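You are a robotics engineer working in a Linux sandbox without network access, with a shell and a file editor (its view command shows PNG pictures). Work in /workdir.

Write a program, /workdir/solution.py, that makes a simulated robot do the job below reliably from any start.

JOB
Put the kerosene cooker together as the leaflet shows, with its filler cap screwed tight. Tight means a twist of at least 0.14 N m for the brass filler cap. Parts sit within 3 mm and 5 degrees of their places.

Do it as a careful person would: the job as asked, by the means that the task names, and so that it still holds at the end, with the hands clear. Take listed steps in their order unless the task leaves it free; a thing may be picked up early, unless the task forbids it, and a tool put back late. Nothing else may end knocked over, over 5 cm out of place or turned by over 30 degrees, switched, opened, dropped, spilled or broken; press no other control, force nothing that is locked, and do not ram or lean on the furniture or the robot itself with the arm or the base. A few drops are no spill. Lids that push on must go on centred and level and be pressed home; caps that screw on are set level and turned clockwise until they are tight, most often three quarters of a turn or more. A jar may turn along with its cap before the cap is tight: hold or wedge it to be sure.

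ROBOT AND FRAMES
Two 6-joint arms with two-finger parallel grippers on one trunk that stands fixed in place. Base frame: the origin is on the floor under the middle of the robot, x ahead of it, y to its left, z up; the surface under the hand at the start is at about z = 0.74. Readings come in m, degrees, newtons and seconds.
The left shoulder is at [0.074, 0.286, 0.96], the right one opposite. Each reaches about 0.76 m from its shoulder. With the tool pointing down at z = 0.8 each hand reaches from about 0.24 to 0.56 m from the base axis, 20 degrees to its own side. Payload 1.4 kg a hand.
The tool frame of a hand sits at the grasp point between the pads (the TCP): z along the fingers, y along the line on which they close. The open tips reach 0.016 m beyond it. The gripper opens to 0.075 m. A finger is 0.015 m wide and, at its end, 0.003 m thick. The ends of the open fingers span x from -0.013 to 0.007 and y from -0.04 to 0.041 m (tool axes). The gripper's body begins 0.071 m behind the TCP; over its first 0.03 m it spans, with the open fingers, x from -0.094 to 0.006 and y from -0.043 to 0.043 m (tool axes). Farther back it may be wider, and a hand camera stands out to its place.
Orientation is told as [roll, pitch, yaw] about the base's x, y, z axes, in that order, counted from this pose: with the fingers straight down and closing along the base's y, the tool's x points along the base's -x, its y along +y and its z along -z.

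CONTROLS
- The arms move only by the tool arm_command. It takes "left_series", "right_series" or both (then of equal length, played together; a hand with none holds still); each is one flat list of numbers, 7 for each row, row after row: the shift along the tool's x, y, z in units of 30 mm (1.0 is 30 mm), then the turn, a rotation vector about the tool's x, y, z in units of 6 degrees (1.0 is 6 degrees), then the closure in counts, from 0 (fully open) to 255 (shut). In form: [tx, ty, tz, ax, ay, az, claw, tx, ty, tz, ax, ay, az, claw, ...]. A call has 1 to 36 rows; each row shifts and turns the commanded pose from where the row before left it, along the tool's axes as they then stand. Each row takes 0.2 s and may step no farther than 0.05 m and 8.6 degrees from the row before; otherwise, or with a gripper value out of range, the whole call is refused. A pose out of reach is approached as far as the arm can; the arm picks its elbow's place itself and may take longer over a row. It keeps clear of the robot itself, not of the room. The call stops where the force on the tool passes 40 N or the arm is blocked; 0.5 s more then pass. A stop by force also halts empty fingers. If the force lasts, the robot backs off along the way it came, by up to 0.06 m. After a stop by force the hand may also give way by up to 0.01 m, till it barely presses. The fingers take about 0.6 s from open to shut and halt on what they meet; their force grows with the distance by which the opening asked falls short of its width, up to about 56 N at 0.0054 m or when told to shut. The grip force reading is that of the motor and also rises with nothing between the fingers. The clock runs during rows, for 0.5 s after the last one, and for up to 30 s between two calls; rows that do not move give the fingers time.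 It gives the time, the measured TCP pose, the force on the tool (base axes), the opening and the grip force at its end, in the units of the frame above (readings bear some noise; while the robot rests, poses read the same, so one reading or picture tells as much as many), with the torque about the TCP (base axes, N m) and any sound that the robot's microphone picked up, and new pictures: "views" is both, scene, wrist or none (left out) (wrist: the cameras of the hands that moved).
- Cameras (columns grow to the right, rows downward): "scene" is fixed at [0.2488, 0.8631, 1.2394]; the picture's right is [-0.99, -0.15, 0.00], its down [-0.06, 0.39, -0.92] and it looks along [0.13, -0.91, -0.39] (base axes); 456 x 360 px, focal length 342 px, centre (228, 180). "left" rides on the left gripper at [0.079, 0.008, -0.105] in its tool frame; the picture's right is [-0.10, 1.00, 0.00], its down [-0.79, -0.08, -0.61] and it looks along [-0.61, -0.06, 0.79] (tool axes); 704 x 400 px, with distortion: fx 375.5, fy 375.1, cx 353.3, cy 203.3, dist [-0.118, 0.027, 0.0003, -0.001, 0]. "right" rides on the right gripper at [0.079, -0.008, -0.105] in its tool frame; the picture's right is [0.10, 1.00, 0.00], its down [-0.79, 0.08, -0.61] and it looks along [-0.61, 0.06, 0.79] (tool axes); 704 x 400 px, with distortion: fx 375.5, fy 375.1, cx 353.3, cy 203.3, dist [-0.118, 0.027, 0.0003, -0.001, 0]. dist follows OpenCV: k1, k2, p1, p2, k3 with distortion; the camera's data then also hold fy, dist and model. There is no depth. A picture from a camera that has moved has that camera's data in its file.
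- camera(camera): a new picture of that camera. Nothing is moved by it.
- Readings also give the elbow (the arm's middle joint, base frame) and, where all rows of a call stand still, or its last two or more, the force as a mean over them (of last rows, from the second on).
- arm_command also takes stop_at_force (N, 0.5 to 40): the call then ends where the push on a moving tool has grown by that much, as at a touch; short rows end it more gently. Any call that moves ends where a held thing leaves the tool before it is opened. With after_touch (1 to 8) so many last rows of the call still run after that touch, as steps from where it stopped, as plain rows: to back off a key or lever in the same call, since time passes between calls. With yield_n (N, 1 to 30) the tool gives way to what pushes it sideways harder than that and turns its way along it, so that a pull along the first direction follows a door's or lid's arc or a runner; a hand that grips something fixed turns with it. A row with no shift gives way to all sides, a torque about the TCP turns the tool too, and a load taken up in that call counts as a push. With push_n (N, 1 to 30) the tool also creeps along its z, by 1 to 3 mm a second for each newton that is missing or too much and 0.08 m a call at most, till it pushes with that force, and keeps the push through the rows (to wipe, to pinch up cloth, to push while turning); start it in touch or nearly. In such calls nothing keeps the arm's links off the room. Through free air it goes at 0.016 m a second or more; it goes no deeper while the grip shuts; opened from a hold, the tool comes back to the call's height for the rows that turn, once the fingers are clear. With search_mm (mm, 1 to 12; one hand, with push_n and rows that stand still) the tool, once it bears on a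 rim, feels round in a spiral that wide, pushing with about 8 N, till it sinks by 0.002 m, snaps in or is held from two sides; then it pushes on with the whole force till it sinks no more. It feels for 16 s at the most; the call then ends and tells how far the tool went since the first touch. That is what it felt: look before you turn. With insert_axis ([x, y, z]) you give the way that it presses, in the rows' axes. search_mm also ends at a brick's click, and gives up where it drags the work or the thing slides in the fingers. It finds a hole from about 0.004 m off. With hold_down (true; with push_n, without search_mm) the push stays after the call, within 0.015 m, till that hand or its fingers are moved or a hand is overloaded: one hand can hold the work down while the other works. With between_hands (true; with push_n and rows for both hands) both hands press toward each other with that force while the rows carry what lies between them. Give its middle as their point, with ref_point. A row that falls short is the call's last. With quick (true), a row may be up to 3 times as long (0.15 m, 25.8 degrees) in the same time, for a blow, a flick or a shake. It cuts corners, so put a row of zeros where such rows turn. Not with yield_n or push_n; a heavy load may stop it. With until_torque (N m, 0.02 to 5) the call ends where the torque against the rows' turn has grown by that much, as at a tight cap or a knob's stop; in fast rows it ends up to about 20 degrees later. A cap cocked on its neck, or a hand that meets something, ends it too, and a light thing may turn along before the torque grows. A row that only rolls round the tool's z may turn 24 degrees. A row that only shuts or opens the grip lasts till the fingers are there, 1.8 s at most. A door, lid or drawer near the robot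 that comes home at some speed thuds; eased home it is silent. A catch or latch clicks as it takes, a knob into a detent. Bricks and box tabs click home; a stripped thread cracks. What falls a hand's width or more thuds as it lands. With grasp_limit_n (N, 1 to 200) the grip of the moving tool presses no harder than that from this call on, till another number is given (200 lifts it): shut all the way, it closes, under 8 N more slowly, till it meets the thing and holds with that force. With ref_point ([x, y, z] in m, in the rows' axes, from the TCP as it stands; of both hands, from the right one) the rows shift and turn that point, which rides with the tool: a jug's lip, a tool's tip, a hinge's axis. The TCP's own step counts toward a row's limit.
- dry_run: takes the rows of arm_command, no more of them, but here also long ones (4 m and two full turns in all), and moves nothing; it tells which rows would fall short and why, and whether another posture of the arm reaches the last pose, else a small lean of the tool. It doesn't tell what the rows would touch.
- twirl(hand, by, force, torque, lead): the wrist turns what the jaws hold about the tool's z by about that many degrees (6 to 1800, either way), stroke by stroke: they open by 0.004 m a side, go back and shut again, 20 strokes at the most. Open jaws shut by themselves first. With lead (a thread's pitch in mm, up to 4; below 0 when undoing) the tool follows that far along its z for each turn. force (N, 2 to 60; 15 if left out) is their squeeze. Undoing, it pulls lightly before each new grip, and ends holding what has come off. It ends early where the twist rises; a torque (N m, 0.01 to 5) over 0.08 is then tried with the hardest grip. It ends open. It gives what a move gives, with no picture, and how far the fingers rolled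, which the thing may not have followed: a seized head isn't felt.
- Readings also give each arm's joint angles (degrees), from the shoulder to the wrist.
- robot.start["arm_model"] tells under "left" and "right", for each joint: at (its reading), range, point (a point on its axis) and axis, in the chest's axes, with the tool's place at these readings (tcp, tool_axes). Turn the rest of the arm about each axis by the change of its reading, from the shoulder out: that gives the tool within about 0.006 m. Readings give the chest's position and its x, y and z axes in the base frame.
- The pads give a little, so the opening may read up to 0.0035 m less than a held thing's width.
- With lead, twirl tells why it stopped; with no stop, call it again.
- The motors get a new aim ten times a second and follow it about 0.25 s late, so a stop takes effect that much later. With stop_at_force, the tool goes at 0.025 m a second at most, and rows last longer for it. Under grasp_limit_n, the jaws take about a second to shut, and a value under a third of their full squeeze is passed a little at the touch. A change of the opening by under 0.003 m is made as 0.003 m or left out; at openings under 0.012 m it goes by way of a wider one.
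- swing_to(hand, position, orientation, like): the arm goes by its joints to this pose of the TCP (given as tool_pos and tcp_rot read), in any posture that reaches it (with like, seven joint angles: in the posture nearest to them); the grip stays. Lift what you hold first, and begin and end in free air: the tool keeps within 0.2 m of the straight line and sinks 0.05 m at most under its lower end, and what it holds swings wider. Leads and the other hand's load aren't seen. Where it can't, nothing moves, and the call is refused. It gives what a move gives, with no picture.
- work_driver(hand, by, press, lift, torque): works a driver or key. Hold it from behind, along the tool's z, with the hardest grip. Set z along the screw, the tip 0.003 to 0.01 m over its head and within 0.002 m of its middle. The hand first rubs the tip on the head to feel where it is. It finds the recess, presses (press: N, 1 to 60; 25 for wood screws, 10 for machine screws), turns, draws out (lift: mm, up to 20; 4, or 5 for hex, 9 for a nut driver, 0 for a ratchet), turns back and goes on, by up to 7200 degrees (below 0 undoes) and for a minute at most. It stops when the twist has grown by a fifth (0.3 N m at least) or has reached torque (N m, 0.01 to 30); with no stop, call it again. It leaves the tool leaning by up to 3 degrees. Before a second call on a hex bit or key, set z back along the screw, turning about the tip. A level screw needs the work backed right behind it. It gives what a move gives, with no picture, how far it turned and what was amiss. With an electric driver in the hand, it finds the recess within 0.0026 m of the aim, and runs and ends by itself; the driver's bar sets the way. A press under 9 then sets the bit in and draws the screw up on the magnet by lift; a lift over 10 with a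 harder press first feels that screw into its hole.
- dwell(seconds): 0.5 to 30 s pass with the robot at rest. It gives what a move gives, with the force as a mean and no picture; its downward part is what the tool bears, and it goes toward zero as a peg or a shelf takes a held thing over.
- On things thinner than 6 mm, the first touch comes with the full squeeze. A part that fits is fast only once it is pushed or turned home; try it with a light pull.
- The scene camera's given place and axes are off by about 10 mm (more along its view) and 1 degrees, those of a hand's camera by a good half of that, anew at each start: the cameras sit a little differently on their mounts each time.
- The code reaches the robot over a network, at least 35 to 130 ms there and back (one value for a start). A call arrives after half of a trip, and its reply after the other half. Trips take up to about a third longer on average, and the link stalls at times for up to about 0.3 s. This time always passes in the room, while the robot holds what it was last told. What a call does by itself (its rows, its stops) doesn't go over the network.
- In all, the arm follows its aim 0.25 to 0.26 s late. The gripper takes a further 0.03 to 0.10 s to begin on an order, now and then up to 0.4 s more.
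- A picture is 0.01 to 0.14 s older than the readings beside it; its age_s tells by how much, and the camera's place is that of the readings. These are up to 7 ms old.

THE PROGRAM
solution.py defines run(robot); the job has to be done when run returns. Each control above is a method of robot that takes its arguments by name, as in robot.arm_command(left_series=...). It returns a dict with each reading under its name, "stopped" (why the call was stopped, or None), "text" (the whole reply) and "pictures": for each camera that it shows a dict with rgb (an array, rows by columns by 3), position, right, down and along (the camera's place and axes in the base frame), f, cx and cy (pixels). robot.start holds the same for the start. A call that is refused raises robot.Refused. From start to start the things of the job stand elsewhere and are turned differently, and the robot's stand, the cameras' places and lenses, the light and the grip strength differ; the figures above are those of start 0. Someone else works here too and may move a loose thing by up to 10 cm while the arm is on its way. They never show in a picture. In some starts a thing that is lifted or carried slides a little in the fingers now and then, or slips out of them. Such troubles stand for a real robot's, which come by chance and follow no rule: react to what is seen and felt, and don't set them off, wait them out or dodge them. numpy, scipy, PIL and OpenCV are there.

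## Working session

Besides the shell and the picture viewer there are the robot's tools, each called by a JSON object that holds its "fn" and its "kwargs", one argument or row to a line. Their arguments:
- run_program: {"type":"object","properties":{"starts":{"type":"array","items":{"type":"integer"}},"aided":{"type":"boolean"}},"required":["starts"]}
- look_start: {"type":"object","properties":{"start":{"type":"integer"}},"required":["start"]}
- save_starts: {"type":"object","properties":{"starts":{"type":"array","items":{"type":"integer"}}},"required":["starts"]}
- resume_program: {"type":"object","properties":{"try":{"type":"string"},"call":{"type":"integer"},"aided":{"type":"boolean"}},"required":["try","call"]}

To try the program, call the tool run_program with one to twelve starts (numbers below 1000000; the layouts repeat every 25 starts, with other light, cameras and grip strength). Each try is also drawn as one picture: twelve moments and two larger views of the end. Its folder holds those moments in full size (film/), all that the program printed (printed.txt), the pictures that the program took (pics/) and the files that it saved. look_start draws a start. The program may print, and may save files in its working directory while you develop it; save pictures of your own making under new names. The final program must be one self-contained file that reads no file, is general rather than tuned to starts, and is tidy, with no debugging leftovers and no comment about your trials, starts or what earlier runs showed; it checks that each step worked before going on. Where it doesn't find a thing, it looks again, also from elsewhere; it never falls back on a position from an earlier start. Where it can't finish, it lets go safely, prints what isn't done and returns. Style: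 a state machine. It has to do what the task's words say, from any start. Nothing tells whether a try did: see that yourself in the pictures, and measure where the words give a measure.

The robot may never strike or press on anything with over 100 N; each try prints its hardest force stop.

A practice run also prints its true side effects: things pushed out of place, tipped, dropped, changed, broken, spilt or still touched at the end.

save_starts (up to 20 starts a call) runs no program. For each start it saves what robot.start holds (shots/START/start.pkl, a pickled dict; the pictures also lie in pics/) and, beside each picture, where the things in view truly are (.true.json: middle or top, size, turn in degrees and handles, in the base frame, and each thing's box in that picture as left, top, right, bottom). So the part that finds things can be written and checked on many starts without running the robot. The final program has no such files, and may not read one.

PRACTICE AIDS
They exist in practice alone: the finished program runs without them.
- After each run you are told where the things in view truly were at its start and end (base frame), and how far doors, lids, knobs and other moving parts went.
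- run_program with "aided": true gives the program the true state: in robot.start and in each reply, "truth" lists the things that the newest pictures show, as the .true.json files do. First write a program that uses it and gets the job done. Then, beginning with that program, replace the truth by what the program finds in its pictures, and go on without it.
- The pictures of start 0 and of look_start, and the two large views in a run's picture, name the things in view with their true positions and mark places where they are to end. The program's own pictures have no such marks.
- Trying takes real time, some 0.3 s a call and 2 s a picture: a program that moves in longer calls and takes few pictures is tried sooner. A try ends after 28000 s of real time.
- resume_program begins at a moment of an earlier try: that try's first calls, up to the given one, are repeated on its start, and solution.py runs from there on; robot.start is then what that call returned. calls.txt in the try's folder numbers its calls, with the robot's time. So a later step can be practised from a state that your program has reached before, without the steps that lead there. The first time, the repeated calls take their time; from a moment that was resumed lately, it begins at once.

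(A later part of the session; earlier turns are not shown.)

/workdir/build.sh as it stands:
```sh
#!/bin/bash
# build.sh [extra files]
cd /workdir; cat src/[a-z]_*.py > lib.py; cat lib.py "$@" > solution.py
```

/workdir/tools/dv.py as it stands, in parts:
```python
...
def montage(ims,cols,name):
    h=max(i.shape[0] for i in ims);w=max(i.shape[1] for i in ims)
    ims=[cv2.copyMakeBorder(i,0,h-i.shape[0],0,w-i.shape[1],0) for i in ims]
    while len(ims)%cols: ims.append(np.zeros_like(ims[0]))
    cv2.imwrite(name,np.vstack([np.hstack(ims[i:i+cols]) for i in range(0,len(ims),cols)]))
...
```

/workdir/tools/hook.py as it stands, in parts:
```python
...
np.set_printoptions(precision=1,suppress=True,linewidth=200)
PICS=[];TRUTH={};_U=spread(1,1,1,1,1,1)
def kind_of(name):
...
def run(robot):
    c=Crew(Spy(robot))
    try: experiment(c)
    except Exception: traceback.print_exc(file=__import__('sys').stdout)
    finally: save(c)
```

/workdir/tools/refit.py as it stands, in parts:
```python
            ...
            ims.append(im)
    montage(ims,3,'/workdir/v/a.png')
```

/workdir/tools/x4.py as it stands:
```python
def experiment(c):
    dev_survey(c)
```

{"fn": "run_program", "kwargs": {
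  "starts": [1,2,3,4,5,6,7,8,9,10],
  "aided": true
}}

```text
start 1: the program ran to its end; ended at 59 s after 40 calls; force stops 0; side effects: none; picture: runs/014_start1/film.png
truly, at the start (base frame, m): teal kerosene tank middle [0.519, -0.013, 0.787], turned -91.0 degrees; wick burner middle [0.392, 0.23, 0.791], turned 109.0 degrees; capped inner sleeve middle [0.339, 0.355, 0.791], turned 19.0 degrees; pierced outer sleeve middle [0.538, 0.363, 0.789], turned -173.0 degrees; red heat jacket middle [0.533, 0.209, 0.797], turned -90.0 degrees; cooker leg middle [0.339, -0.32, 0.827], turned -90.0 degrees; cooker leg middle [0.409, -0.32, 0.827], turned -90.0 degrees; cooker leg middle [0.479, -0.321, 0.827], turned -90.0 degrees; cooker leg middle [0.549, -0.321, 0.827], turned -90.0 degrees; black pan support middle [0.571, -0.22, 0.765], turned 87.0 degrees; brass filler cap middle [0.498, -0.443, 0.75], turned -146.0 degrees; cream work board middle [0.446, 0.024, 0.754], turned -90.0 degrees
truly, at the end (base frame, m): teal kerosene tank middle [0.519, -0.013, 0.787], turned -91.0 degrees; wick burner middle [0.392, 0.23, 0.791], turned 109.0 degrees; capped inner sleeve middle [0.339, 0.355, 0.791], turned 19.0 degrees; pierced outer sleeve middle [0.538, 0.363, 0.789], turned -173.0 degrees; red heat jacket middle [0.533, 0.209, 0.797], turned -90.0 degrees; cooker leg middle [0.339, -0.32, 0.827], turned -90.0 degrees; cooker leg middle [0.409, -0.32, 0.827], turned -90.0 degrees; cooker leg middle [0.479, -0.321, 0.827], turned -90.0 degrees; cooker leg middle [0.549, -0.321, 0.827], turned -90.0 degrees; black pan support middle [0.571, -0.22, 0.765], turned 87.0 degrees; brass filler cap middle [0.498, -0.443, 0.75], turned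 -146.0 degrees
 pic0 c5 l [-0.2 -0.6  0.2  0.1 -0.   0. ]  
 pic1 c8 l [-0.3 -0.6  0.1  0.1 -0.1 -0. ]  
 pic2 c11 l [-0.3 -0.1 -0.   0.  -0.  -0. ]  
 pic3 c14 l [-0.5 -0.4 -0.   0.   0.   0. ]  
 pic4 c17 l [-0.4 -0.6 -0.2  0.  -0.   0. ]  
 pic5 c20 l [-0.3 -0.2 -0.1  0.  -0.1 -0. ]  
 pic6 c24 r [-0.1 -0.3  0.3  0.   0.   0. ]  
 pic7 c27 r [-0.2 -0.   0.1  0.  -0.1  0. ]  
 pic8 c30 r [-0.2 -0.2  0.6  0.   0.  -0. ]  
 pic9 c33 r [-0.1 -0.1  0.1  0.  -0.   0. ]  
 pic10 c36 r [-0.2 -0.3  0.3  0.1 -0.1 -0. ]  
 pic11 c39 r [ 0.2 -0.2 -0.  -0.  -0.1  0. ]

start 2: the program ran to its end; ended at 56 s after 40 calls; force stops 0; side effects: none; picture: runs/014_start2/film.png
truly, at the start (base frame, m): teal kerosene tank middle [0.442, 0.043, 0.787], turned -90.0 degrees; wick burner middle [0.259, 0.065, 0.791], turned -96.0 degrees; capped inner sleeve middle [0.436, 0.449, 0.791], turned -60.0 degrees; pierced outer sleeve middle [0.489, 0.358, 0.789], turned -90.0 degrees; red heat jacket middle [0.488, 0.228, 0.797], turned -90.0 degrees; cooker leg middle [0.296, -0.301, 0.827], turned -90.0 degrees; cooker leg middle [0.366, -0.301, 0.827], turned -90.0 degrees; cooker leg middle [0.436, -0.302, 0.827], turned -90.0 degrees; cooker leg middle [0.506, -0.302, 0.827], turned -90.0 degrees; black pan support middle [0.539, -0.176, 0.765], turned 125.0 degrees; brass filler cap middle [0.527, -0.369, 0.762], turned -47.0 degrees
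truly, at the end (base frame, m): teal kerosene tank middle [0.442, 0.043, 0.787], turned -90.0 degrees; wick burner middle [0.259, 0.065, 0.791], turned -96.0 degrees; capped inner sleeve middle [0.436, 0.449, 0.791], turned -60.0 degrees; pierced outer sleeve middle [0.489, 0.358, 0.789], turned -90.0 degrees; red heat jacket middle [0.488, 0.228, 0.797], turned -90.0 degrees; cooker leg middle [0.296, -0.301, 0.827], turned -90.0 degrees; cooker leg middle [0.366, -0.301, 0.827], turned -90.0 degrees; cooker leg middle [0.436, -0.302, 0.827], turned -90.0 degrees; cooker leg middle [0.506, -0.302, 0.827], turned -90.0 degrees; black pan support middle [0.539, -0.176, 0.765], turned 125.0 degrees; brass filler cap middle [0.527, -0.369, 0.762], turned -47.0 degrees
 pic0 c5 l [ 0.4 -0.1 -0.1 -0.   0.   0. ]  
 pic1 c8 l [ 1.   0.4  0.1 -0.1  0.1 -0. ]  
 pic2 c11 l [ 0.2 -0.2  0.1 -0.  -0.   0. ]  
 pic3 c14 l [ 0.2 -0.3  0.1  0.   0.  -0. ]  
 pic4 c17 l [ 0.3 -0.1  0.1 -0.   0.  -0. ]  
 pic5 c20 l [ 0.1 -0.  -0.2  0.   0.1 -0. ]  
 pic6 c24 r [-0.3  0.2  0.  -0.   0.  -0.1]  
 pic7 c27 r [-0.2  0.5 -0.1  0.1  0.  -0. ]  
 pic8 c30 r [-0.2  0.2  0.5 -0.1  0.1 -0. ]  
 pic9 c33 r [ 0.1  0.1  0.2  0.  -0.  -0. ]  
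 pic10 c36 r [-0.2  0.   0.  -0.   0.1  0. ]  
 pic11 c39 r [-0.1  0.1  0.1 -0.   0.1 -0. ]

start 3: the program ran to its end; ended at 58 s after 40 calls; force stops 0; side effects: none; picture: runs/014_start3/film.png
truly, at the start (base frame, m): teal kerosene tank middle [0.384, -0.12, 0.787], turned 7.0 degrees; wick burner middle [0.392, 0.377, 0.791], turned -64.0 degrees; capped inner sleeve middle [0.507, 0.373, 0.791], turned 98.0 degrees; pierced outer sleeve middle [0.594, 0.397, 0.789], turned -83.0 degrees; red heat jacket middle [0.557, 0.262, 0.797], turned 168.0 degrees; cooker leg middle [0.345, -0.275, 0.827], turned -90.0 degrees; cooker leg middle [0.415, -0.275, 0.827], turned -90.0 degrees; cooker leg middle [0.485, -0.275, 0.827], turned -90.0 degrees; cooker leg middle [0.555, -0.275, 0.827], turned -90.0 degrees; black pan support middle [0.612, -0.174, 0.765], turned 91.0 degrees; brass filler cap middle [0.32, 0.099, 0.762], turned 66.0 degrees; cream work board middle [0.45, 0.07, 0.754], turned -90.0 degrees
truly, at the end (base frame, m): teal kerosene tank middle [0.384, -0.12, 0.787], turned 7.0 degrees; wick burner middle [0.392, 0.377, 0.791], turned -64.0 degrees; capped inner sleeve middle [0.507, 0.373, 0.791], turned 98.0 degrees; pierced outer sleeve middle [0.594, 0.397, 0.789], turned -83.0 degrees; red heat jacket middle [0.557, 0.262, 0.797], turned 168.0 degrees; cooker leg middle [0.345, -0.275, 0.827], turned -90.0 degrees; cooker leg middle [0.415, -0.275, 0.827], turned -90.0 degrees; cooker leg middle [0.485, -0.275, 0.827], turned -90.0 degrees; cooker leg middle [0.555, -0.275, 0.827], turned -90.0 degrees; black pan support middle [0.612, -0.174, 0.765], turned 91.0 degrees; brass filler cap middle [0.32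, 0.099, 0.762], turned 66.0 degrees
 pic0 c5 l [ 0.2  0.3  0.2  0.   0.  -0. ]  
 pic1 c8 l [ 0.4  0.7 -0.1 -0.  -0.   0. ]  
 pic2 c11 l [ 0.3 -0.3 -0.2  0.1 -0.   0.1]  
 pic3 c14 l [-0.2  0.1  0.1  0.   0.   0. ]  
 pic4 c17 l [ 0.3 -0.  -0.1 -0.  -0.   0. ]  
 pic5 c20 l [ 0.1 -0.  -0.2  0.  -0.   0. ]  
 pic6 c24 r [-0.4 -0.4  0.1  0.1 -0.   0. ]  
 pic7 c27 r [-0.5 -0.2  0.1  0.1  0.  -0. ]  
 pic8 c30 r [-0.2 -0.4 -0.2 -0.  -0.  -0. ]  
 pic9 c33 r [-0.1 -0.3 -0.3  0.   0.  -0. ]  
 pic10 c36 r [-0.2 -0.4  0.1  0.   0.   0. ]  
 pic11 c39 r [-0.2 -0.4 -0.1  0.1 -0.  -0. ]

start 4: the program ran to its end; ended at 59 s after 40 calls; force stops 0; side effects: none; picture: runs/014_start4/film.png
truly, at the start (base frame, m): teal kerosene tank middle [0.443, 0.087, 0.787], turned -91.0 degrees; wick burner middle [0.389, 0.275, 0.791], turned -111.0 degrees; capped inner sleeve middle [0.288, 0.475, 0.791], turned -108.0 degrees; pierced outer sleeve middle [0.479, 0.421, 0.789], turned -168.0 degrees; red heat jacket middle [0.528, 0.291, 0.797], turned -88.0 degrees; cooker leg middle [0.291, -0.255, 0.827], turned -91.0 degrees; cooker leg middle [0.361, -0.256, 0.827], turned -91.0 degrees; cooker leg middle [0.431, -0.258, 0.827], turned -91.0 degrees; cooker leg middle [0.501, -0.259, 0.827], turned -91.0 degrees; black pan support middle [0.495, -0.11, 0.765], turned 86.0 degrees; brass filler cap middle [0.24, -0.306, 0.762], turned 67.0 degrees; cream work board middle [0.403, 0.088, 0.754], turned -91.0 degrees
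truly, at the end (base frame, m): teal kerosene tank middle [0.443, 0.087, 0.787], turned -91.0 degrees; wick burner middle [0.389, 0.275, 0.791], turned -111.0 degrees; capped inner sleeve middle [0.288, 0.475, 0.791], turned -108.0 degrees; pierced outer sleeve middle [0.479, 0.421, 0.789], turned -168.0 degrees; red heat jacket middle [0.528, 0.291, 0.797], turned -88.0 degrees; cooker leg middle [0.291, -0.255, 0.827], turned -91.0 degrees; cooker leg middle [0.361, -0.256, 0.827], turned -91.0 degrees; cooker leg middle [0.431, -0.258, 0.827], turned -91.0 degrees; cooker leg middle [0.501, -0.259, 0.827], turned -91.0 degrees; black pan support middle [0.495, -0.11, 0.765], turned 86.0 degrees; brass filler cap middle [0.24, -0.306, 0.762], turned 67.0 degrees
 pic0 c5 l [ 0.1 -0.1  0.3  0.1 -0.   0. ]  
 pic1 c8 l [ 0.1 -0.3 -0.1  0.1  0.  -0. ]  
 pic2 c11 l [ 0.3  0.  -0.2  0.   0.1 -0. ]  
 pic3 c14 l [ 0.2 -0.1 -0.1  0.   0.   0. ]  
 pic4 c17 l [ 0.2 -0.1 -0.3  0.1  0.1  0. ]  
 pic5 c20 l [ 0.2 -0.3  0.2  0.   0.   0.1]  
 pic6 c24 r [-0.2 -0.3  0.   0.   0.   0. ]  
 pic7 c27 r [-0.5 -0.5  0.5  0.1 -0.   0. ]  
 pic8 c30 r [-0.1  0.1  0.1  0.1  0.   0. ]  
 pic9 c33 r [-0.2  0.1  0.2  0.1 -0.  -0.1]  
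 pic10 c36 r [-0.2 -0.   0.2  0.  -0.   0. ]  
 pic11 c39 r [-0.3 -0.   0.   0.1 -0.  -0. ]

start 5: the program ran to its end; ended at 62 s after 40 calls; force stops 0; side effects: none; picture: runs/014_start5/film.png
truly, at the start (base frame, m): teal kerosene tank middle [0.438, 0.018, 0.787], turned -90.0 degrees; wick burner middle [0.353, 0.24, 0.791], turned -16.0 degrees; capped inner sleeve middle [0.401, 0.389, 0.791], turned 103.0 degrees; pierced outer sleeve middle [0.494, 0.335, 0.789], turned 13.0 degrees; red heat jacket middle [0.484, 0.203, 0.797], turned -90.0 degrees; cooker leg middle [0.29, -0.325, 0.827], turned -90.0 degrees; cooker leg middle [0.36, -0.326, 0.827], turned -90.0 degrees; cooker leg middle [0.43, -0.326, 0.827], turned -90.0 degrees; cooker leg middle [0.5, -0.327, 0.827], turned -90.0 degrees; black pan support middle [0.492, -0.213, 0.765], turned 72.0 degrees; brass filler cap middle [0.329, -0.138, 0.762], turned -19.0 degrees; cream work board middle [0.398, 0.019, 0.754], turned -90.0 degrees
truly, at the end (base frame, m): teal kerosene tank middle [0.438, 0.018, 0.787], turned -90.0 degrees; wick burner middle [0.353, 0.24, 0.791], turned -16.0 degrees; capped inner sleeve middle [0.401, 0.389, 0.791], turned 103.0 degrees; pierced outer sleeve middle [0.494, 0.335, 0.789], turned 13.0 degrees; red heat jacket middle [0.484, 0.203, 0.797], turned -90.0 degrees; cooker leg middle [0.29, -0.325, 0.827], turned -90.0 degrees; cooker leg middle [0.36, -0.326, 0.827], turned -90.0 degrees; cooker leg middle [0.43, -0.326, 0.827], turned -90.0 degrees; cooker leg middle [0.5, -0.327, 0.827], turned -90.0 degrees; black pan support middle [0.492, -0.213, 0.765], turned 72.0 degrees; brass filler cap middle [0.329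, -0.138, 0.762], turned -19.0 degrees
 pic0 c5 l [ 0.5  0.  -0.3 -0.   0.1  0. ]  
 pic1 c8 l [ 0.1 -0.1  0.  -0.   0.1  0. ]  
 pic2 c11 l [ 0.4 -0.2 -0.2 -0.   0.  -0. ]  
 pic3 c14 l [-0.2 -0.2  0.   0.   0.  -0. ]  
 pic4 c17 l [ 0.3  0.2 -0.6  0.   0.1 -0. ]  
 pic5 c20 l [-0.1  0.1 -0.4 -0.   0.  -0. ]  
 pic6 c24 r [-0.5 -0.3  0.3 -0.1 -0.1  0.1]  
 pic7 c27 r [-0.6 -0.3 -0.1 -0.  -0.1  0. ]  
 pic8 c30 r [-0.5 -0.2  0.3 -0.  -0.1  0. ]  
 pic9 c33 r [-0.1 -0.5  0.4 -0.  -0.   0. ]  
 pic10 c36 r [-0.4 -0.2  0.1 -0.1 -0.1  0. ]  
 pic11 c39 r [-0.2 -0.4  0.1 -0.  -0.1 -0. ]

start 6: the program ran to its end; ended at 60 s after 40 calls; force stops 0; side effects: none; picture: runs/014_start6/film.png
truly, at the start (base frame, m): teal kerosene tank middle [0.488, 0.063, 0.787], turned -89.0 degrees; wick burner middle [0.299, 0.235, 0.791], turned 70.0 degrees; capped inner sleeve middle [0.389, 0.426, 0.791], turned 72.0 degrees; pierced outer sleeve middle [0.517, 0.365, 0.789], turned -72.0 degrees; red heat jacket middle [0.529, 0.249, 0.797], turned -89.0 degrees; cooker leg middle [0.349, -0.284, 0.827], turned -89.0 degrees; cooker leg middle [0.419, -0.283, 0.827], turned -89.0 degrees; cooker leg middle [0.489, -0.282, 0.827], turned -89.0 degrees; cooker leg middle [0.559, -0.28, 0.827], turned -89.0 degrees; black pan support middle [0.59, -0.143, 0.765], turned 9.0 degrees; brass filler cap middle [0.307, -0.132, 0.762], turned -165.0 degrees; cream work board middle [0.448, 0.063, 0.754], turned -89.0 degrees
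truly, at the end (base frame, m): teal kerosene tank middle [0.488, 0.063, 0.787], turned -89.0 degrees; wick burner middle [0.299, 0.235, 0.791], turned 70.0 degrees; capped inner sleeve middle [0.389, 0.426, 0.791], turned 72.0 degrees; pierced outer sleeve middle [0.517, 0.365, 0.789], turned -72.0 degrees; red heat jacket middle [0.529, 0.249, 0.797], turned -89.0 degrees; cooker leg middle [0.349, -0.284, 0.827], turned -89.0 degrees; cooker leg middle [0.419, -0.283, 0.827], turned -89.0 degrees; cooker leg middle [0.489, -0.282, 0.827], turned -89.0 degrees; cooker leg middle [0.559, -0.28, 0.827], turned -89.0 degrees; black pan support middle [0.59, -0.143, 0.765], turned 9.0 degrees; brass filler cap middle [0.307, -0.132, 0.762], turned -165.0 degrees
 pic0 c5 l [ 0.2 -0.3 -0.2 -0.1 -0.1 -0. ]  
 pic1 c8 l [ 0.   0.1 -0.2 -0.2 -0.   0. ]  
 pic2 c11 l [ 0.2  0.  -0.4 -0.   0.1 -0. ]  
 pic3 c14 l [ 0.2 -0.4 -0.1 -0.  -0.  -0.1]  
 pic4 c17 l [ 0.2  0.  -0.4 -0.1  0.  -0.1]  
 pic5 c20 l [-0.  -0.1 -0.1 -0.1  0.  -0.1]  
 pic6 c24 r [-0.2 -0.5 -0.1 -0.  -0.   0. ]  
 pic7 c27 r [ 0.1 -0.7  0.1 -0.   0.1  0. ]  
 pic8 c30 r [-0.2 -0.1 -0.3 -0.  -0.1  0. ]  
 pic9 c33 r [-0.1 -0.4  0.1  0.  -0.   0. ]  
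 pic10 c36 r [-0.3 -0.4 -0.  -0.1 -0.  -0. ]  
 pic11 c39 r [ 0.  -0.3  0.2 -0.  -0.1  0. ]

start 7: the program ran to its end; ended at 59 s after 40 calls; force stops 0; side effects: none; picture: runs/014_start7/film.png
truly, at the start (base frame, m): teal kerosene tank middle [0.49, 0.117, 0.787], turned -90.0 degrees; wick burner middle [0.322, 0.318, 0.791], turned 82.0 degrees; capped inner sleeve middle [0.286, 0.427, 0.791], turned -16.0 degrees; pierced outer sleeve middle [0.571, 0.434, 0.789], turned -172.0 degrees; red heat jacket middle [0.568, 0.303, 0.797], turned 114.0 degrees; cooker leg middle [0.348, -0.229, 0.827], turned -90.0 degrees; cooker leg middle [0.418, -0.228, 0.827], turned -90.0 degrees; cooker leg middle [0.488, -0.228, 0.827], turned -90.0 degrees; cooker leg middle [0.558, -0.227, 0.827], turned -90.0 degrees; black pan support middle [0.625, -0.079, 0.765], turned 12.0 degrees; brass filler cap middle [0.401, -0.183, 0.762], turned 123.0 degrees; cream work board middle [0.45, 0.117, 0.754], turned -90.0 degrees
truly, at the end (base frame, m): teal kerosene tank middle [0.49, 0.117, 0.787], turned -90.0 degrees; wick burner middle [0.322, 0.318, 0.791], turned 82.0 degrees; capped inner sleeve middle [0.286, 0.427, 0.791], turned -16.0 degrees; pierced outer sleeve middle [0.571, 0.434, 0.789], turned -172.0 degrees; red heat jacket middle [0.568, 0.303, 0.797], turned 114.0 degrees; cooker leg middle [0.348, -0.229, 0.827], turned -90.0 degrees; cooker leg middle [0.418, -0.228, 0.827], turned -90.0 degrees; cooker leg middle [0.488, -0.228, 0.827], turned -90.0 degrees; cooker leg middle [0.558, -0.227, 0.827], turned -90.0 degrees; black pan support middle [0.625, -0.079, 0.765], turned 12.0 degrees; brass filler cap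 middle [0.401, -0.183, 0.762], turned 123.0 degrees
 pic0 c5 l [-0.1 -0.2 -0.1  0.   0.   0. ]  
 pic1 c8 l [-0.3 -0.5  0.3  0.  -0.   0. ]  
 pic2 c11 l [ 0.3  0.2 -0.3 -0.  -0.   0. ]  
 pic3 c14 l [-0.4 -0.2  0.2  0.   0.   0. ]  
 pic4 c17 l [ 0.  -0.1  0.  -0.   0.   0. ]  
 pic5 c20 l [ 0.3 -0.3  0.   0.  -0.  -0. ]  
 pic6 c24 r [ 0.  -0.   0.3 -0.1  0.  -0.1]  
 pic7 c27 r [-0.2 -0.1  0.2 -0.1 -0.  -0. ]  
 pic8 c30 r [-0.1  0.3 -0.1 -0.1  0.  -0.1]  
 pic9 c33 r [ 0.  -0.2 -0.2 -0.1  0.   0. ]  
 pic10 c36 r [ 0.2  0.2 -0.  -0.1  0.  -0.1]  
 pic11 c39 r [ 0.3  0.1 -0.2 -0.  -0.  -0.1]

start 8: the program ran to its end; ended at 56 s after 40 calls; force stops 0; side effects: none; picture: runs/014_start8/film.png
truly, at the start (base frame, m): teal kerosene tank middle [0.486, -0.061, 0.787], turned -90.0 degrees; wick burner middle [0.364, 0.109, 0.791], turned -176.0 degrees; capped inner sleeve middle [0.336, 0.32, 0.791], turned -64.0 degrees; pierced outer sleeve middle [0.571, 0.261, 0.789], turned 83.0 degrees; red heat jacket middle [0.532, 0.124, 0.797], turned -90.0 degrees; cooker leg middle [0.34, -0.405, 0.827], turned -90.0 degrees; cooker leg middle [0.41, -0.406, 0.827], turned -90.0 degrees; cooker leg middle [0.48, -0.406, 0.827], turned -90.0 degrees; cooker leg middle [0.55, -0.406, 0.827], turned -90.0 degrees; black pan support middle [0.532, -0.258, 0.765], turned 6.0 degrees; brass filler cap middle [0.284, -0.187, 0.762], turned 73.0 degrees
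truly, at the end (base frame, m): teal kerosene tank middle [0.486, -0.061, 0.787], turned -90.0 degrees; wick burner middle [0.364, 0.109, 0.791], turned -176.0 degrees; capped inner sleeve middle [0.336, 0.32, 0.791], turned -64.0 degrees; pierced outer sleeve middle [0.571, 0.261, 0.789], turned 83.0 degrees; red heat jacket middle [0.532, 0.124, 0.797], turned -90.0 degrees; cooker leg middle [0.34, -0.405, 0.827], turned -90.0 degrees; cooker leg middle [0.41, -0.406, 0.827], turned -90.0 degrees; cooker leg middle [0.48, -0.406, 0.827], turned -90.0 degrees; cooker leg middle [0.55, -0.406, 0.827], turned -90.0 degrees; black pan support middle [0.532, -0.258, 0.765], turned 6.0 degrees; brass filler cap middle [0.284, -0.187, 0.762], turned 73.0 degrees
 pic0 c5 l [ 0.1 -0.  -0.1  0.1 -0.   0. ]  
 pic1 c8 l [-0.  -0.5 -0.2  0.1 -0.1  0. ]  
 pic2 c11 l [-0.  -0.  -0.1  0.  -0.   0. ]  
 pic3 c14 l [ 0.1  0.2  0.2  0.  -0.1  0.1]  
 pic4 c17 l [ 0.3  0.3 -0.1  0.1  0.   0.1]  
 pic5 c20 l [-0.5  0.1  0.1  0.1 -0.   0.1]  
 pic6 c24 r [-0.3 -0.  -0.   0.   0.  -0.1]  
 pic7 c27 r [ 0.2  0.2  0.1  0.   0.  -0. ]  
 pic8 c30 r [-0.1  0.2 -0.2  0.1 -0.  -0.1]  
 pic9 c33 r [0.1 0.1 0.1 0.  0.  0. ]  
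 pic10 c36 r [-0.1  0.3  0.2  0.1 -0.  -0. ]  
 pic11 c39 r [-0.1  0.3  0.   0.1 -0.  -0. ]

start 9: the program ran to its end; ended at 60 s after 40 calls; force stops 0; side effects: none; picture: runs/014_start9/film.png
truly, at the start (base frame, m): teal kerosene tank middle [0.502, 0.087, 0.787], turned -90.0 degrees; wick burner middle [0.339, 0.276, 0.791], turned 63.0 degrees; capped inner sleeve middle [0.357, 0.439, 0.791], turned -44.0 degrees; pierced outer sleeve middle [0.54, 0.417, 0.789], turned -57.0 degrees; red heat jacket middle [0.548, 0.272, 0.797], turned -90.0 degrees; cooker leg middle [0.355, -0.257, 0.827], turned -90.0 degrees; cooker leg middle [0.425, -0.258, 0.827], turned -90.0 degrees; cooker leg middle [0.495, -0.258, 0.827], turned -90.0 degrees; cooker leg middle [0.565, -0.258, 0.827], turned -90.0 degrees; black pan support middle [0.536, -0.123, 0.765], turned -90.0 degrees; brass filler cap middle [0.32, -0.134, 0.762], turned -127.0 degrees; cream work board middle [0.462, 0.087, 0.754], turned -90.0 degrees
truly, at the end (base frame, m): teal kerosene tank middle [0.502, 0.087, 0.787], turned -90.0 degrees; wick burner middle [0.339, 0.276, 0.791], turned 63.0 degrees; capped inner sleeve middle [0.357, 0.439, 0.791], turned -44.0 degrees; pierced outer sleeve middle [0.54, 0.417, 0.789], turned -57.0 degrees; red heat jacket middle [0.548, 0.272, 0.797], turned -90.0 degrees; cooker leg middle [0.355, -0.257, 0.827], turned -90.0 degrees; cooker leg middle [0.425, -0.258, 0.827], turned -90.0 degrees; cooker leg middle [0.495, -0.258, 0.827], turned -90.0 degrees; cooker leg middle [0.565, -0.258, 0.827], turned -90.0 degrees; black pan support middle [0.536, -0.123, 0.765], turned -90.0 degrees; brass filler cap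 middle [0.32, -0.134, 0.762], turned -127.0 degrees
 pic0 c5 l [ 0.6  0.  -0.   0.   0.   0. ]  
 pic1 c8 l [ 0.9  0.2 -0.3  0.  -0.   0.1]  
 pic2 c11 l [ 0.6 -0.4  0.   0.1  0.   0.1]  
 pic3 c14 l [ 0.3  0.1 -0.   0.   0.   0. ]  
 pic4 c17 l [ 0.4 -0.1 -0.2  0.1  0.   0. ]  
 pic5 c20 l [-0.  -0.1  0.2  0.1  0.   0.1]  
 pic6 c24 r [-0.2 -0.1 -0.  -0.   0.  -0.1]  
 pic7 c27 r [-0.1  0.3 -0.2  0.   0.1 -0. ]  
 pic8 c30 r [-0.2  0.4  0.2 -0.   0.  -0. ]  
 pic9 c33 r [ 0.2 -0.3 -0.1  0.   0.  -0.1]  
 pic10 c36 r [-0.   0.1 -0.  -0.1 -0.  -0.1]  
 pic11 c39 r [ 0.1  0.2 -0.1 -0.1 -0.1 -0.1]

start 10: the program ran to its end; ended at 58 s after 40 calls; force stops 0; side effects: none; picture: runs/014_start10/film.png
truly, at the start (base frame, m): teal kerosene tank middle [0.498, 0.07, 0.787], turned -90.0 degrees; wick burner middle [0.31, 0.213, 0.791], turned 80.0 degrees; capped inner sleeve middle [0.372, 0.411, 0.791], turned -123.0 degrees; pierced outer sleeve middle [0.583, 0.414, 0.789], turned 140.0 degrees; red heat jacket middle [0.543, 0.255, 0.797], turned -90.0 degrees; cooker leg middle [0.353, -0.275, 0.827], turned -90.0 degrees; cooker leg middle [0.423, -0.275, 0.827], turned -90.0 degrees; cooker leg middle [0.493, -0.275, 0.827], turned -90.0 degrees; cooker leg middle [0.563, -0.275, 0.827], turned -90.0 degrees; black pan support middle [0.533, -0.14, 0.765], turned -90.0 degrees; brass filler cap middle [0.414, -0.33, 0.762], turned 3.0 degrees; cream work board middle [0.458, 0.07, 0.754], turned -90.0 degrees
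truly, at the end (base frame, m): teal kerosene tank middle [0.498, 0.07, 0.787], turned -90.0 degrees; wick burner middle [0.31, 0.213, 0.791], turned 80.0 degrees; capped inner sleeve middle [0.372, 0.411, 0.791], turned -123.0 degrees; pierced outer sleeve middle [0.583, 0.414, 0.789], turned 140.0 degrees; red heat jacket middle [0.543, 0.255, 0.797], turned -90.0 degrees; cooker leg middle [0.353, -0.275, 0.827], turned -90.0 degrees; cooker leg middle [0.423, -0.275, 0.827], turned -90.0 degrees; cooker leg middle [0.493, -0.275, 0.827], turned -90.0 degrees; cooker leg middle [0.563, -0.275, 0.827], turned -90.0 degrees; black pan support middle [0.533, -0.14, 0.765], turned -90.0 degrees; brass filler cap middle [0.414, -0.33, 0.762], turned 3.0 degrees
 pic0 c5 l [-0.3  0.3  0.1 -0.  -0.1 -0. ]  
 pic1 c8 l [-0.2 -0.  -0.3 -0.  -0.1 -0. ]  
 pic2 c11 l [ 0.1  0.4  0.1 -0.  -0.  -0.1]  
 pic3 c14 l [-0.3  0.3  0.2 -0.  -0.  -0. ]  
 pic4 c17 l [ 0.5  0.2  0.4  0.  -0.  -0. ]  
 pic5 c20 l [-0.3  0.5  0.4 -0.  -0.  -0.1]  
 pic6 c24 r [-0.1  0.2  0.  -0.1  0.  -0.1]  
 pic7 c27 r [-0.2  0.   0.1 -0.   0.1  0. ]  
 pic8 c30 r [-0.1  0.3 -0.1 -0.  -0.  -0. ]  
 pic9 c33 r [0.3 0.2 0.  0.  0.  0. ]  
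 pic10 c36 r [-0.3  0.1 -0.3 -0.   0.   0. ]  
 pic11 c39 r [-0.1  0.1  0.   0.   0.   0. ]
```

```bash
cd /workdir; du -sh runs; df -h /workdir | tail -1; grep -L "pic11" runs/014*/printed.txt
```

```text
1.1G	runs
/dev/vda        252G  2.6G   79G   4% /
```

```bash
cd /workdir && python3 - <<'EOF'
s=open('tools/hook.py').read()
s=s.replace("PICS=[];TRUTH={}","_print=print;_F=[]\ndef print(*a,**k):\n    if not _F: _F.append(open('dev.txt','w'))\n    _print(*a,file=_F[0],flush=True)\nPICS=[];TRUTH={}")
s=s.replace("except Exception: traceback.print_exc(file=__import__('sys').stdout)","except Exception: print(traceback.format_exc());_print(traceback.format_exc()[-300:])")
open('tools/hook.py','w').write(s)
EOF
./build.sh tools/hook.py tools/x4.py
```

```text
(no output)
```

{"fn": "run_program", "kwargs": {
  "starts": [11,13,15,17,18,19],
  "aided": true
}}

```text
start 11: the program ran to its end; ended at 60 s after 40 calls; force stops 0; side effects: none; picture: runs/015_start11/film.png
truly, at the start (base frame, m): teal kerosene tank middle [0.442, -0.088, 0.787], turned -91.0 degrees; wick burner middle [0.261, 0.016, 0.791], turned 42.0 degrees; capped inner sleeve middle [0.331, 0.278, 0.791], turned 92.0 degrees; pierced outer sleeve middle [0.534, 0.255, 0.789], turned 135.0 degrees; red heat jacket middle [0.476, 0.109, 0.797], turned -69.0 degrees; cooker leg middle [0.294, -0.431, 0.827], turned -91.0 degrees; cooker leg middle [0.364, -0.432, 0.827], turned -91.0 degrees; cooker leg middle [0.434, -0.433, 0.827], turned -91.0 degrees; cooker leg middle [0.504, -0.433, 0.827], turned -91.0 degrees; black pan support middle [0.528, -0.324, 0.765], turned 92.0 degrees; brass filler cap middle [0.231, -0.503, 0.762], turned -2.0 degrees;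 cream work board middle [0.402, -0.087, 0.754], turned -91.0 degrees
truly, at the end (base frame, m): teal kerosene tank middle [0.442, -0.088, 0.787], turned -91.0 degrees; wick burner middle [0.261, 0.016, 0.791], turned 42.0 degrees; capped inner sleeve middle [0.331, 0.278, 0.791], turned 92.0 degrees; pierced outer sleeve middle [0.534, 0.255, 0.789], turned 135.0 degrees; red heat jacket middle [0.476, 0.109, 0.797], turned -69.0 degrees; cooker leg middle [0.294, -0.431, 0.827], turned -91.0 degrees; cooker leg middle [0.364, -0.432, 0.827], turned -91.0 degrees; cooker leg middle [0.434, -0.433, 0.827], turned -91.0 degrees; cooker leg middle [0.504, -0.433, 0.827], turned -91.0 degrees; black pan support middle [0.528, -0.324, 0.765], turned 92.0 degrees; brass filler cap middle [0.231, -0.503, 0.762], turned -2.0 degrees

start 13: the program ran to its end; ended at 58 s after 40 calls; force stops 0; side effects: none; picture: runs/015_start13/film.png
truly, at the start (base frame, m): teal kerosene tank middle [0.438, -0.077, 0.787], turned -89.0 degrees; wick burner middle [0.268, 0.129, 0.791], turned 100.0 degrees; capped inner sleeve middle [0.298, 0.328, 0.791], turned 45.0 degrees; pierced outer sleeve middle [0.515, 0.277, 0.789], turned 53.0 degrees; red heat jacket middle [0.479, 0.109, 0.797], turned -89.0 degrees; cooker leg middle [0.3, -0.425, 0.827], turned -89.0 degrees; cooker leg middle [0.37, -0.424, 0.827], turned -89.0 degrees; cooker leg middle [0.44, -0.422, 0.827], turned -89.0 degrees; cooker leg middle [0.51, -0.421, 0.827], turned -89.0 degrees; black pan support middle [0.522, -0.306, 0.765], turned -93.0 degrees; brass filler cap middle [0.429, -0.464, 0.762], turned -124.0 degrees; cream work board middle [0.398, -0.078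, 0.754], turned -89.0 degrees
truly, at the end (base frame, m): teal kerosene tank middle [0.438, -0.077, 0.787], turned -89.0 degrees; wick burner middle [0.268, 0.129, 0.791], turned 100.0 degrees; capped inner sleeve middle [0.298, 0.328, 0.791], turned 45.0 degrees; pierced outer sleeve middle [0.515, 0.277, 0.789], turned 53.0 degrees; red heat jacket middle [0.479, 0.109, 0.797], turned -89.0 degrees; cooker leg middle [0.3, -0.425, 0.827], turned -89.0 degrees; cooker leg middle [0.37, -0.424, 0.827], turned -89.0 degrees; cooker leg middle [0.44, -0.422, 0.827], turned -89.0 degrees; cooker leg middle [0.51, -0.421, 0.827], turned -89.0 degrees; black pan support middle [0.522, -0.306, 0.765], turned -93.0 degrees; brass filler cap middle [0.429, -0.464, 0.762], turned -124.0 degrees

start 15: the program ran to its end; ended at 57 s after 40 calls; force stops 0; side effects: none; picture: runs/015_start15/film.png
truly, at the start (base frame, m): teal kerosene tank middle [0.49, 0.07, 0.787], turned -90.0 degrees; wick burner middle [0.35, 0.294, 0.791], turned 180.0 degrees; capped inner sleeve middle [0.477, 0.36, 0.791], turned -115.0 degrees; pierced outer sleeve middle [0.583, 0.395, 0.789], turned 134.0 degrees; red heat jacket middle [0.535, 0.255, 0.797], turned -90.0 degrees; cooker leg middle [0.345, -0.275, 0.827], turned -90.0 degrees; cooker leg middle [0.415, -0.275, 0.827], turned -90.0 degrees; cooker leg middle [0.485, -0.275, 0.827], turned -90.0 degrees; cooker leg middle [0.555, -0.275, 0.827], turned -90.0 degrees; black pan support middle [0.515, -0.148, 0.765], turned 165.0 degrees; brass filler cap middle [0.338, -0.155, 0.762], turned -128.0 degrees; cream work board middle [0.45, 0.07, 0.754], turned -90.0 degrees
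truly, at the end (base frame, m): teal kerosene tank middle [0.49, 0.07, 0.787], turned -90.0 degrees; wick burner middle [0.35, 0.294, 0.791], turned 180.0 degrees; capped inner sleeve middle [0.477, 0.36, 0.791], turned -115.0 degrees; pierced outer sleeve middle [0.583, 0.395, 0.789], turned 134.0 degrees; red heat jacket middle [0.535, 0.255, 0.797], turned -90.0 degrees; cooker leg middle [0.345, -0.275, 0.827], turned -90.0 degrees; cooker leg middle [0.415, -0.275, 0.827], turned -90.0 degrees; cooker leg middle [0.485, -0.275, 0.827], turned -90.0 degrees; cooker leg middle [0.555, -0.275, 0.827], turned -90.0 degrees; black pan support middle [0.515, -0.148, 0.765], turned 165.0 degrees; brass filler cap middle [0.338, -0.155, 0.762], turned -128.0 degrees

start 17: the program ran to its end; ended at 56 s after 40 calls; force stops 0; side effects: none; picture: runs/015_start17/film.png
truly, at the start (base frame, m): teal kerosene tank middle [0.486, 0.014, 0.787], turned -89.0 degrees; wick burner middle [0.352, 0.325, 0.791], turned -125.0 degrees; capped inner sleeve middle [0.329, 0.001, 0.791], turned 90.0 degrees; pierced outer sleeve middle [0.572, 0.318, 0.789], turned 28.0 degrees; red heat jacket middle [0.529, 0.199, 0.797], turned -89.0 degrees; cooker leg middle [0.345, -0.333, 0.827], turned -89.0 degrees; cooker leg middle [0.415, -0.332, 0.827], turned -89.0 degrees; cooker leg middle [0.485, -0.331, 0.827], turned -89.0 degrees; cooker leg middle [0.555, -0.33, 0.827], turned -89.0 degrees; black pan support middle [0.57, -0.197, 0.765], turned -75.0 degrees; brass filler cap middle [0.444, -0.397, 0.762], turned -177.0 degrees
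truly, at the end (base frame, m): teal kerosene tank middle [0.486, 0.014, 0.787], turned -89.0 degrees; wick burner middle [0.352, 0.325, 0.791], turned -125.0 degrees; capped inner sleeve middle [0.329, 0.001, 0.791], turned 90.0 degrees; pierced outer sleeve middle [0.572, 0.318, 0.789], turned 28.0 degrees; red heat jacket middle [0.529, 0.199, 0.797], turned -89.0 degrees; cooker leg middle [0.345, -0.333, 0.827], turned -89.0 degrees; cooker leg middle [0.415, -0.332, 0.827], turned -89.0 degrees; cooker leg middle [0.485, -0.331, 0.827], turned -89.0 degrees; cooker leg middle [0.555, -0.33, 0.827], turned -89.0 degrees; black pan support middle [0.57, -0.197, 0.765], turned -75.0 degrees; brass filler cap middle [0.444, -0.397, 0.762], turned -177.0 degrees

start 18: the program ran to its end; ended at 58 s after 40 calls; force stops 0; side effects: none; picture: runs/015_start18/film.png
truly, at the start (base frame, m): teal kerosene tank middle [0.497, 0.073, 0.787], turned -90.0 degrees; wick burner middle [0.31, 0.085, 0.791], turned 86.0 degrees; capped inner sleeve middle [0.432, 0.363, 0.791], turned 169.0 degrees; pierced outer sleeve middle [0.574, 0.416, 0.789], turned -17.0 degrees; red heat jacket middle [0.54, 0.258, 0.797], turned -90.0 degrees; cooker leg middle [0.355, -0.274, 0.827], turned -90.0 degrees; cooker leg middle [0.425, -0.273, 0.827], turned -90.0 degrees; cooker leg middle [0.495, -0.272, 0.827], turned -90.0 degrees; cooker leg middle [0.565, -0.272, 0.827], turned -90.0 degrees; black pan support middle [0.6, -0.138, 0.765], turned 118.0 degrees; brass filler cap middle [0.275, -0.115, 0.755], turned 25.0 degrees; cream work board middle [0.457, 0.072, 0.754], turned -90.0 degrees
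truly, at the end (base frame, m): teal kerosene tank middle [0.497, 0.073, 0.787], turned -90.0 degrees; wick burner middle [0.31, 0.085, 0.791], turned 86.0 degrees; capped inner sleeve middle [0.432, 0.363, 0.791], turned 169.0 degrees; pierced outer sleeve middle [0.574, 0.416, 0.789], turned -17.0 degrees; red heat jacket middle [0.54, 0.258, 0.797], turned -90.0 degrees; cooker leg middle [0.355, -0.274, 0.827], turned -90.0 degrees; cooker leg middle [0.425, -0.273, 0.827], turned -90.0 degrees; cooker leg middle [0.495, -0.272, 0.827], turned -90.0 degrees; cooker leg middle [0.565, -0.272, 0.827], turned -90.0 degrees; black pan support middle [0.6, -0.138, 0.765], turned 118.0 degrees; brass filler cap middle [0.275, -0.115, 0.755], turned 25.0 degrees

start 19: the program ran to its end; ended at 55 s after 40 calls; force stops 0; side effects: none; picture: runs/015_start19/film.png
truly, at the start (base frame, m): teal kerosene tank middle [0.489, 0.08, 0.787], turned -90.0 degrees; wick burner middle [0.333, 0.334, 0.791], turned -166.0 degrees; capped inner sleeve middle [0.338, 0.093, 0.791], turned -37.0 degrees; pierced outer sleeve middle [0.526, 0.405, 0.789], turned -162.0 degrees; red heat jacket middle [0.533, 0.265, 0.797], turned -90.0 degrees; cooker leg middle [0.346, -0.266, 0.827], turned -90.0 degrees; cooker leg middle [0.416, -0.266, 0.827], turned -90.0 degrees; cooker leg middle [0.486, -0.265, 0.827], turned -90.0 degrees; cooker leg middle [0.556, -0.265, 0.827], turned -90.0 degrees; black pan support middle [0.624, -0.13, 0.765], turned -180.0 degrees; brass filler cap middle [0.558, -0.319, 0.762], turned -127.0 degrees
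truly, at the end (base frame, m): teal kerosene tank middle [0.489, 0.08, 0.787], turned -90.0 degrees; wick burner middle [0.333, 0.334, 0.791], turned -166.0 degrees; capped inner sleeve middle [0.338, 0.093, 0.791], turned -37.0 degrees; pierced outer sleeve middle [0.526, 0.405, 0.789], turned -162.0 degrees; red heat jacket middle [0.533, 0.265, 0.797], turned -90.0 degrees; cooker leg middle [0.346, -0.266, 0.827], turned -90.0 degrees; cooker leg middle [0.416, -0.266, 0.827], turned -90.0 degrees; cooker leg middle [0.486, -0.265, 0.827], turned -90.0 degrees; cooker leg middle [0.556, -0.265, 0.827], turned -90.0 degrees; black pan support middle [0.624, -0.13, 0.765], turned -180.0 degrees; brass filler cap middle [0.558, -0.319, 0.762], turned -127.0 degrees
```

```bash
cd /workdir/tools && cat > r4.py <<'EOF'
from dv import *
log=pickle.load(open(f'/workdir/runs/{sys.argv[1]}/log.pkl','rb'))
ks=list(map(int,sys.argv[2:])) or range(12)
montage([cv2.putText(cv2.resize(log['pics'][k]['pic']['rgb'][::-1,::-1,::-1],None,fx=.66,fy=.66,interpolation=cv2.INTER_AREA),str(k),(3,14),0,.5,(0,255,255),1) for k in ks],3,'/workdir/v/a.png')
EOF
python3 r4.py 014_start1
```

```text
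(no output)
```

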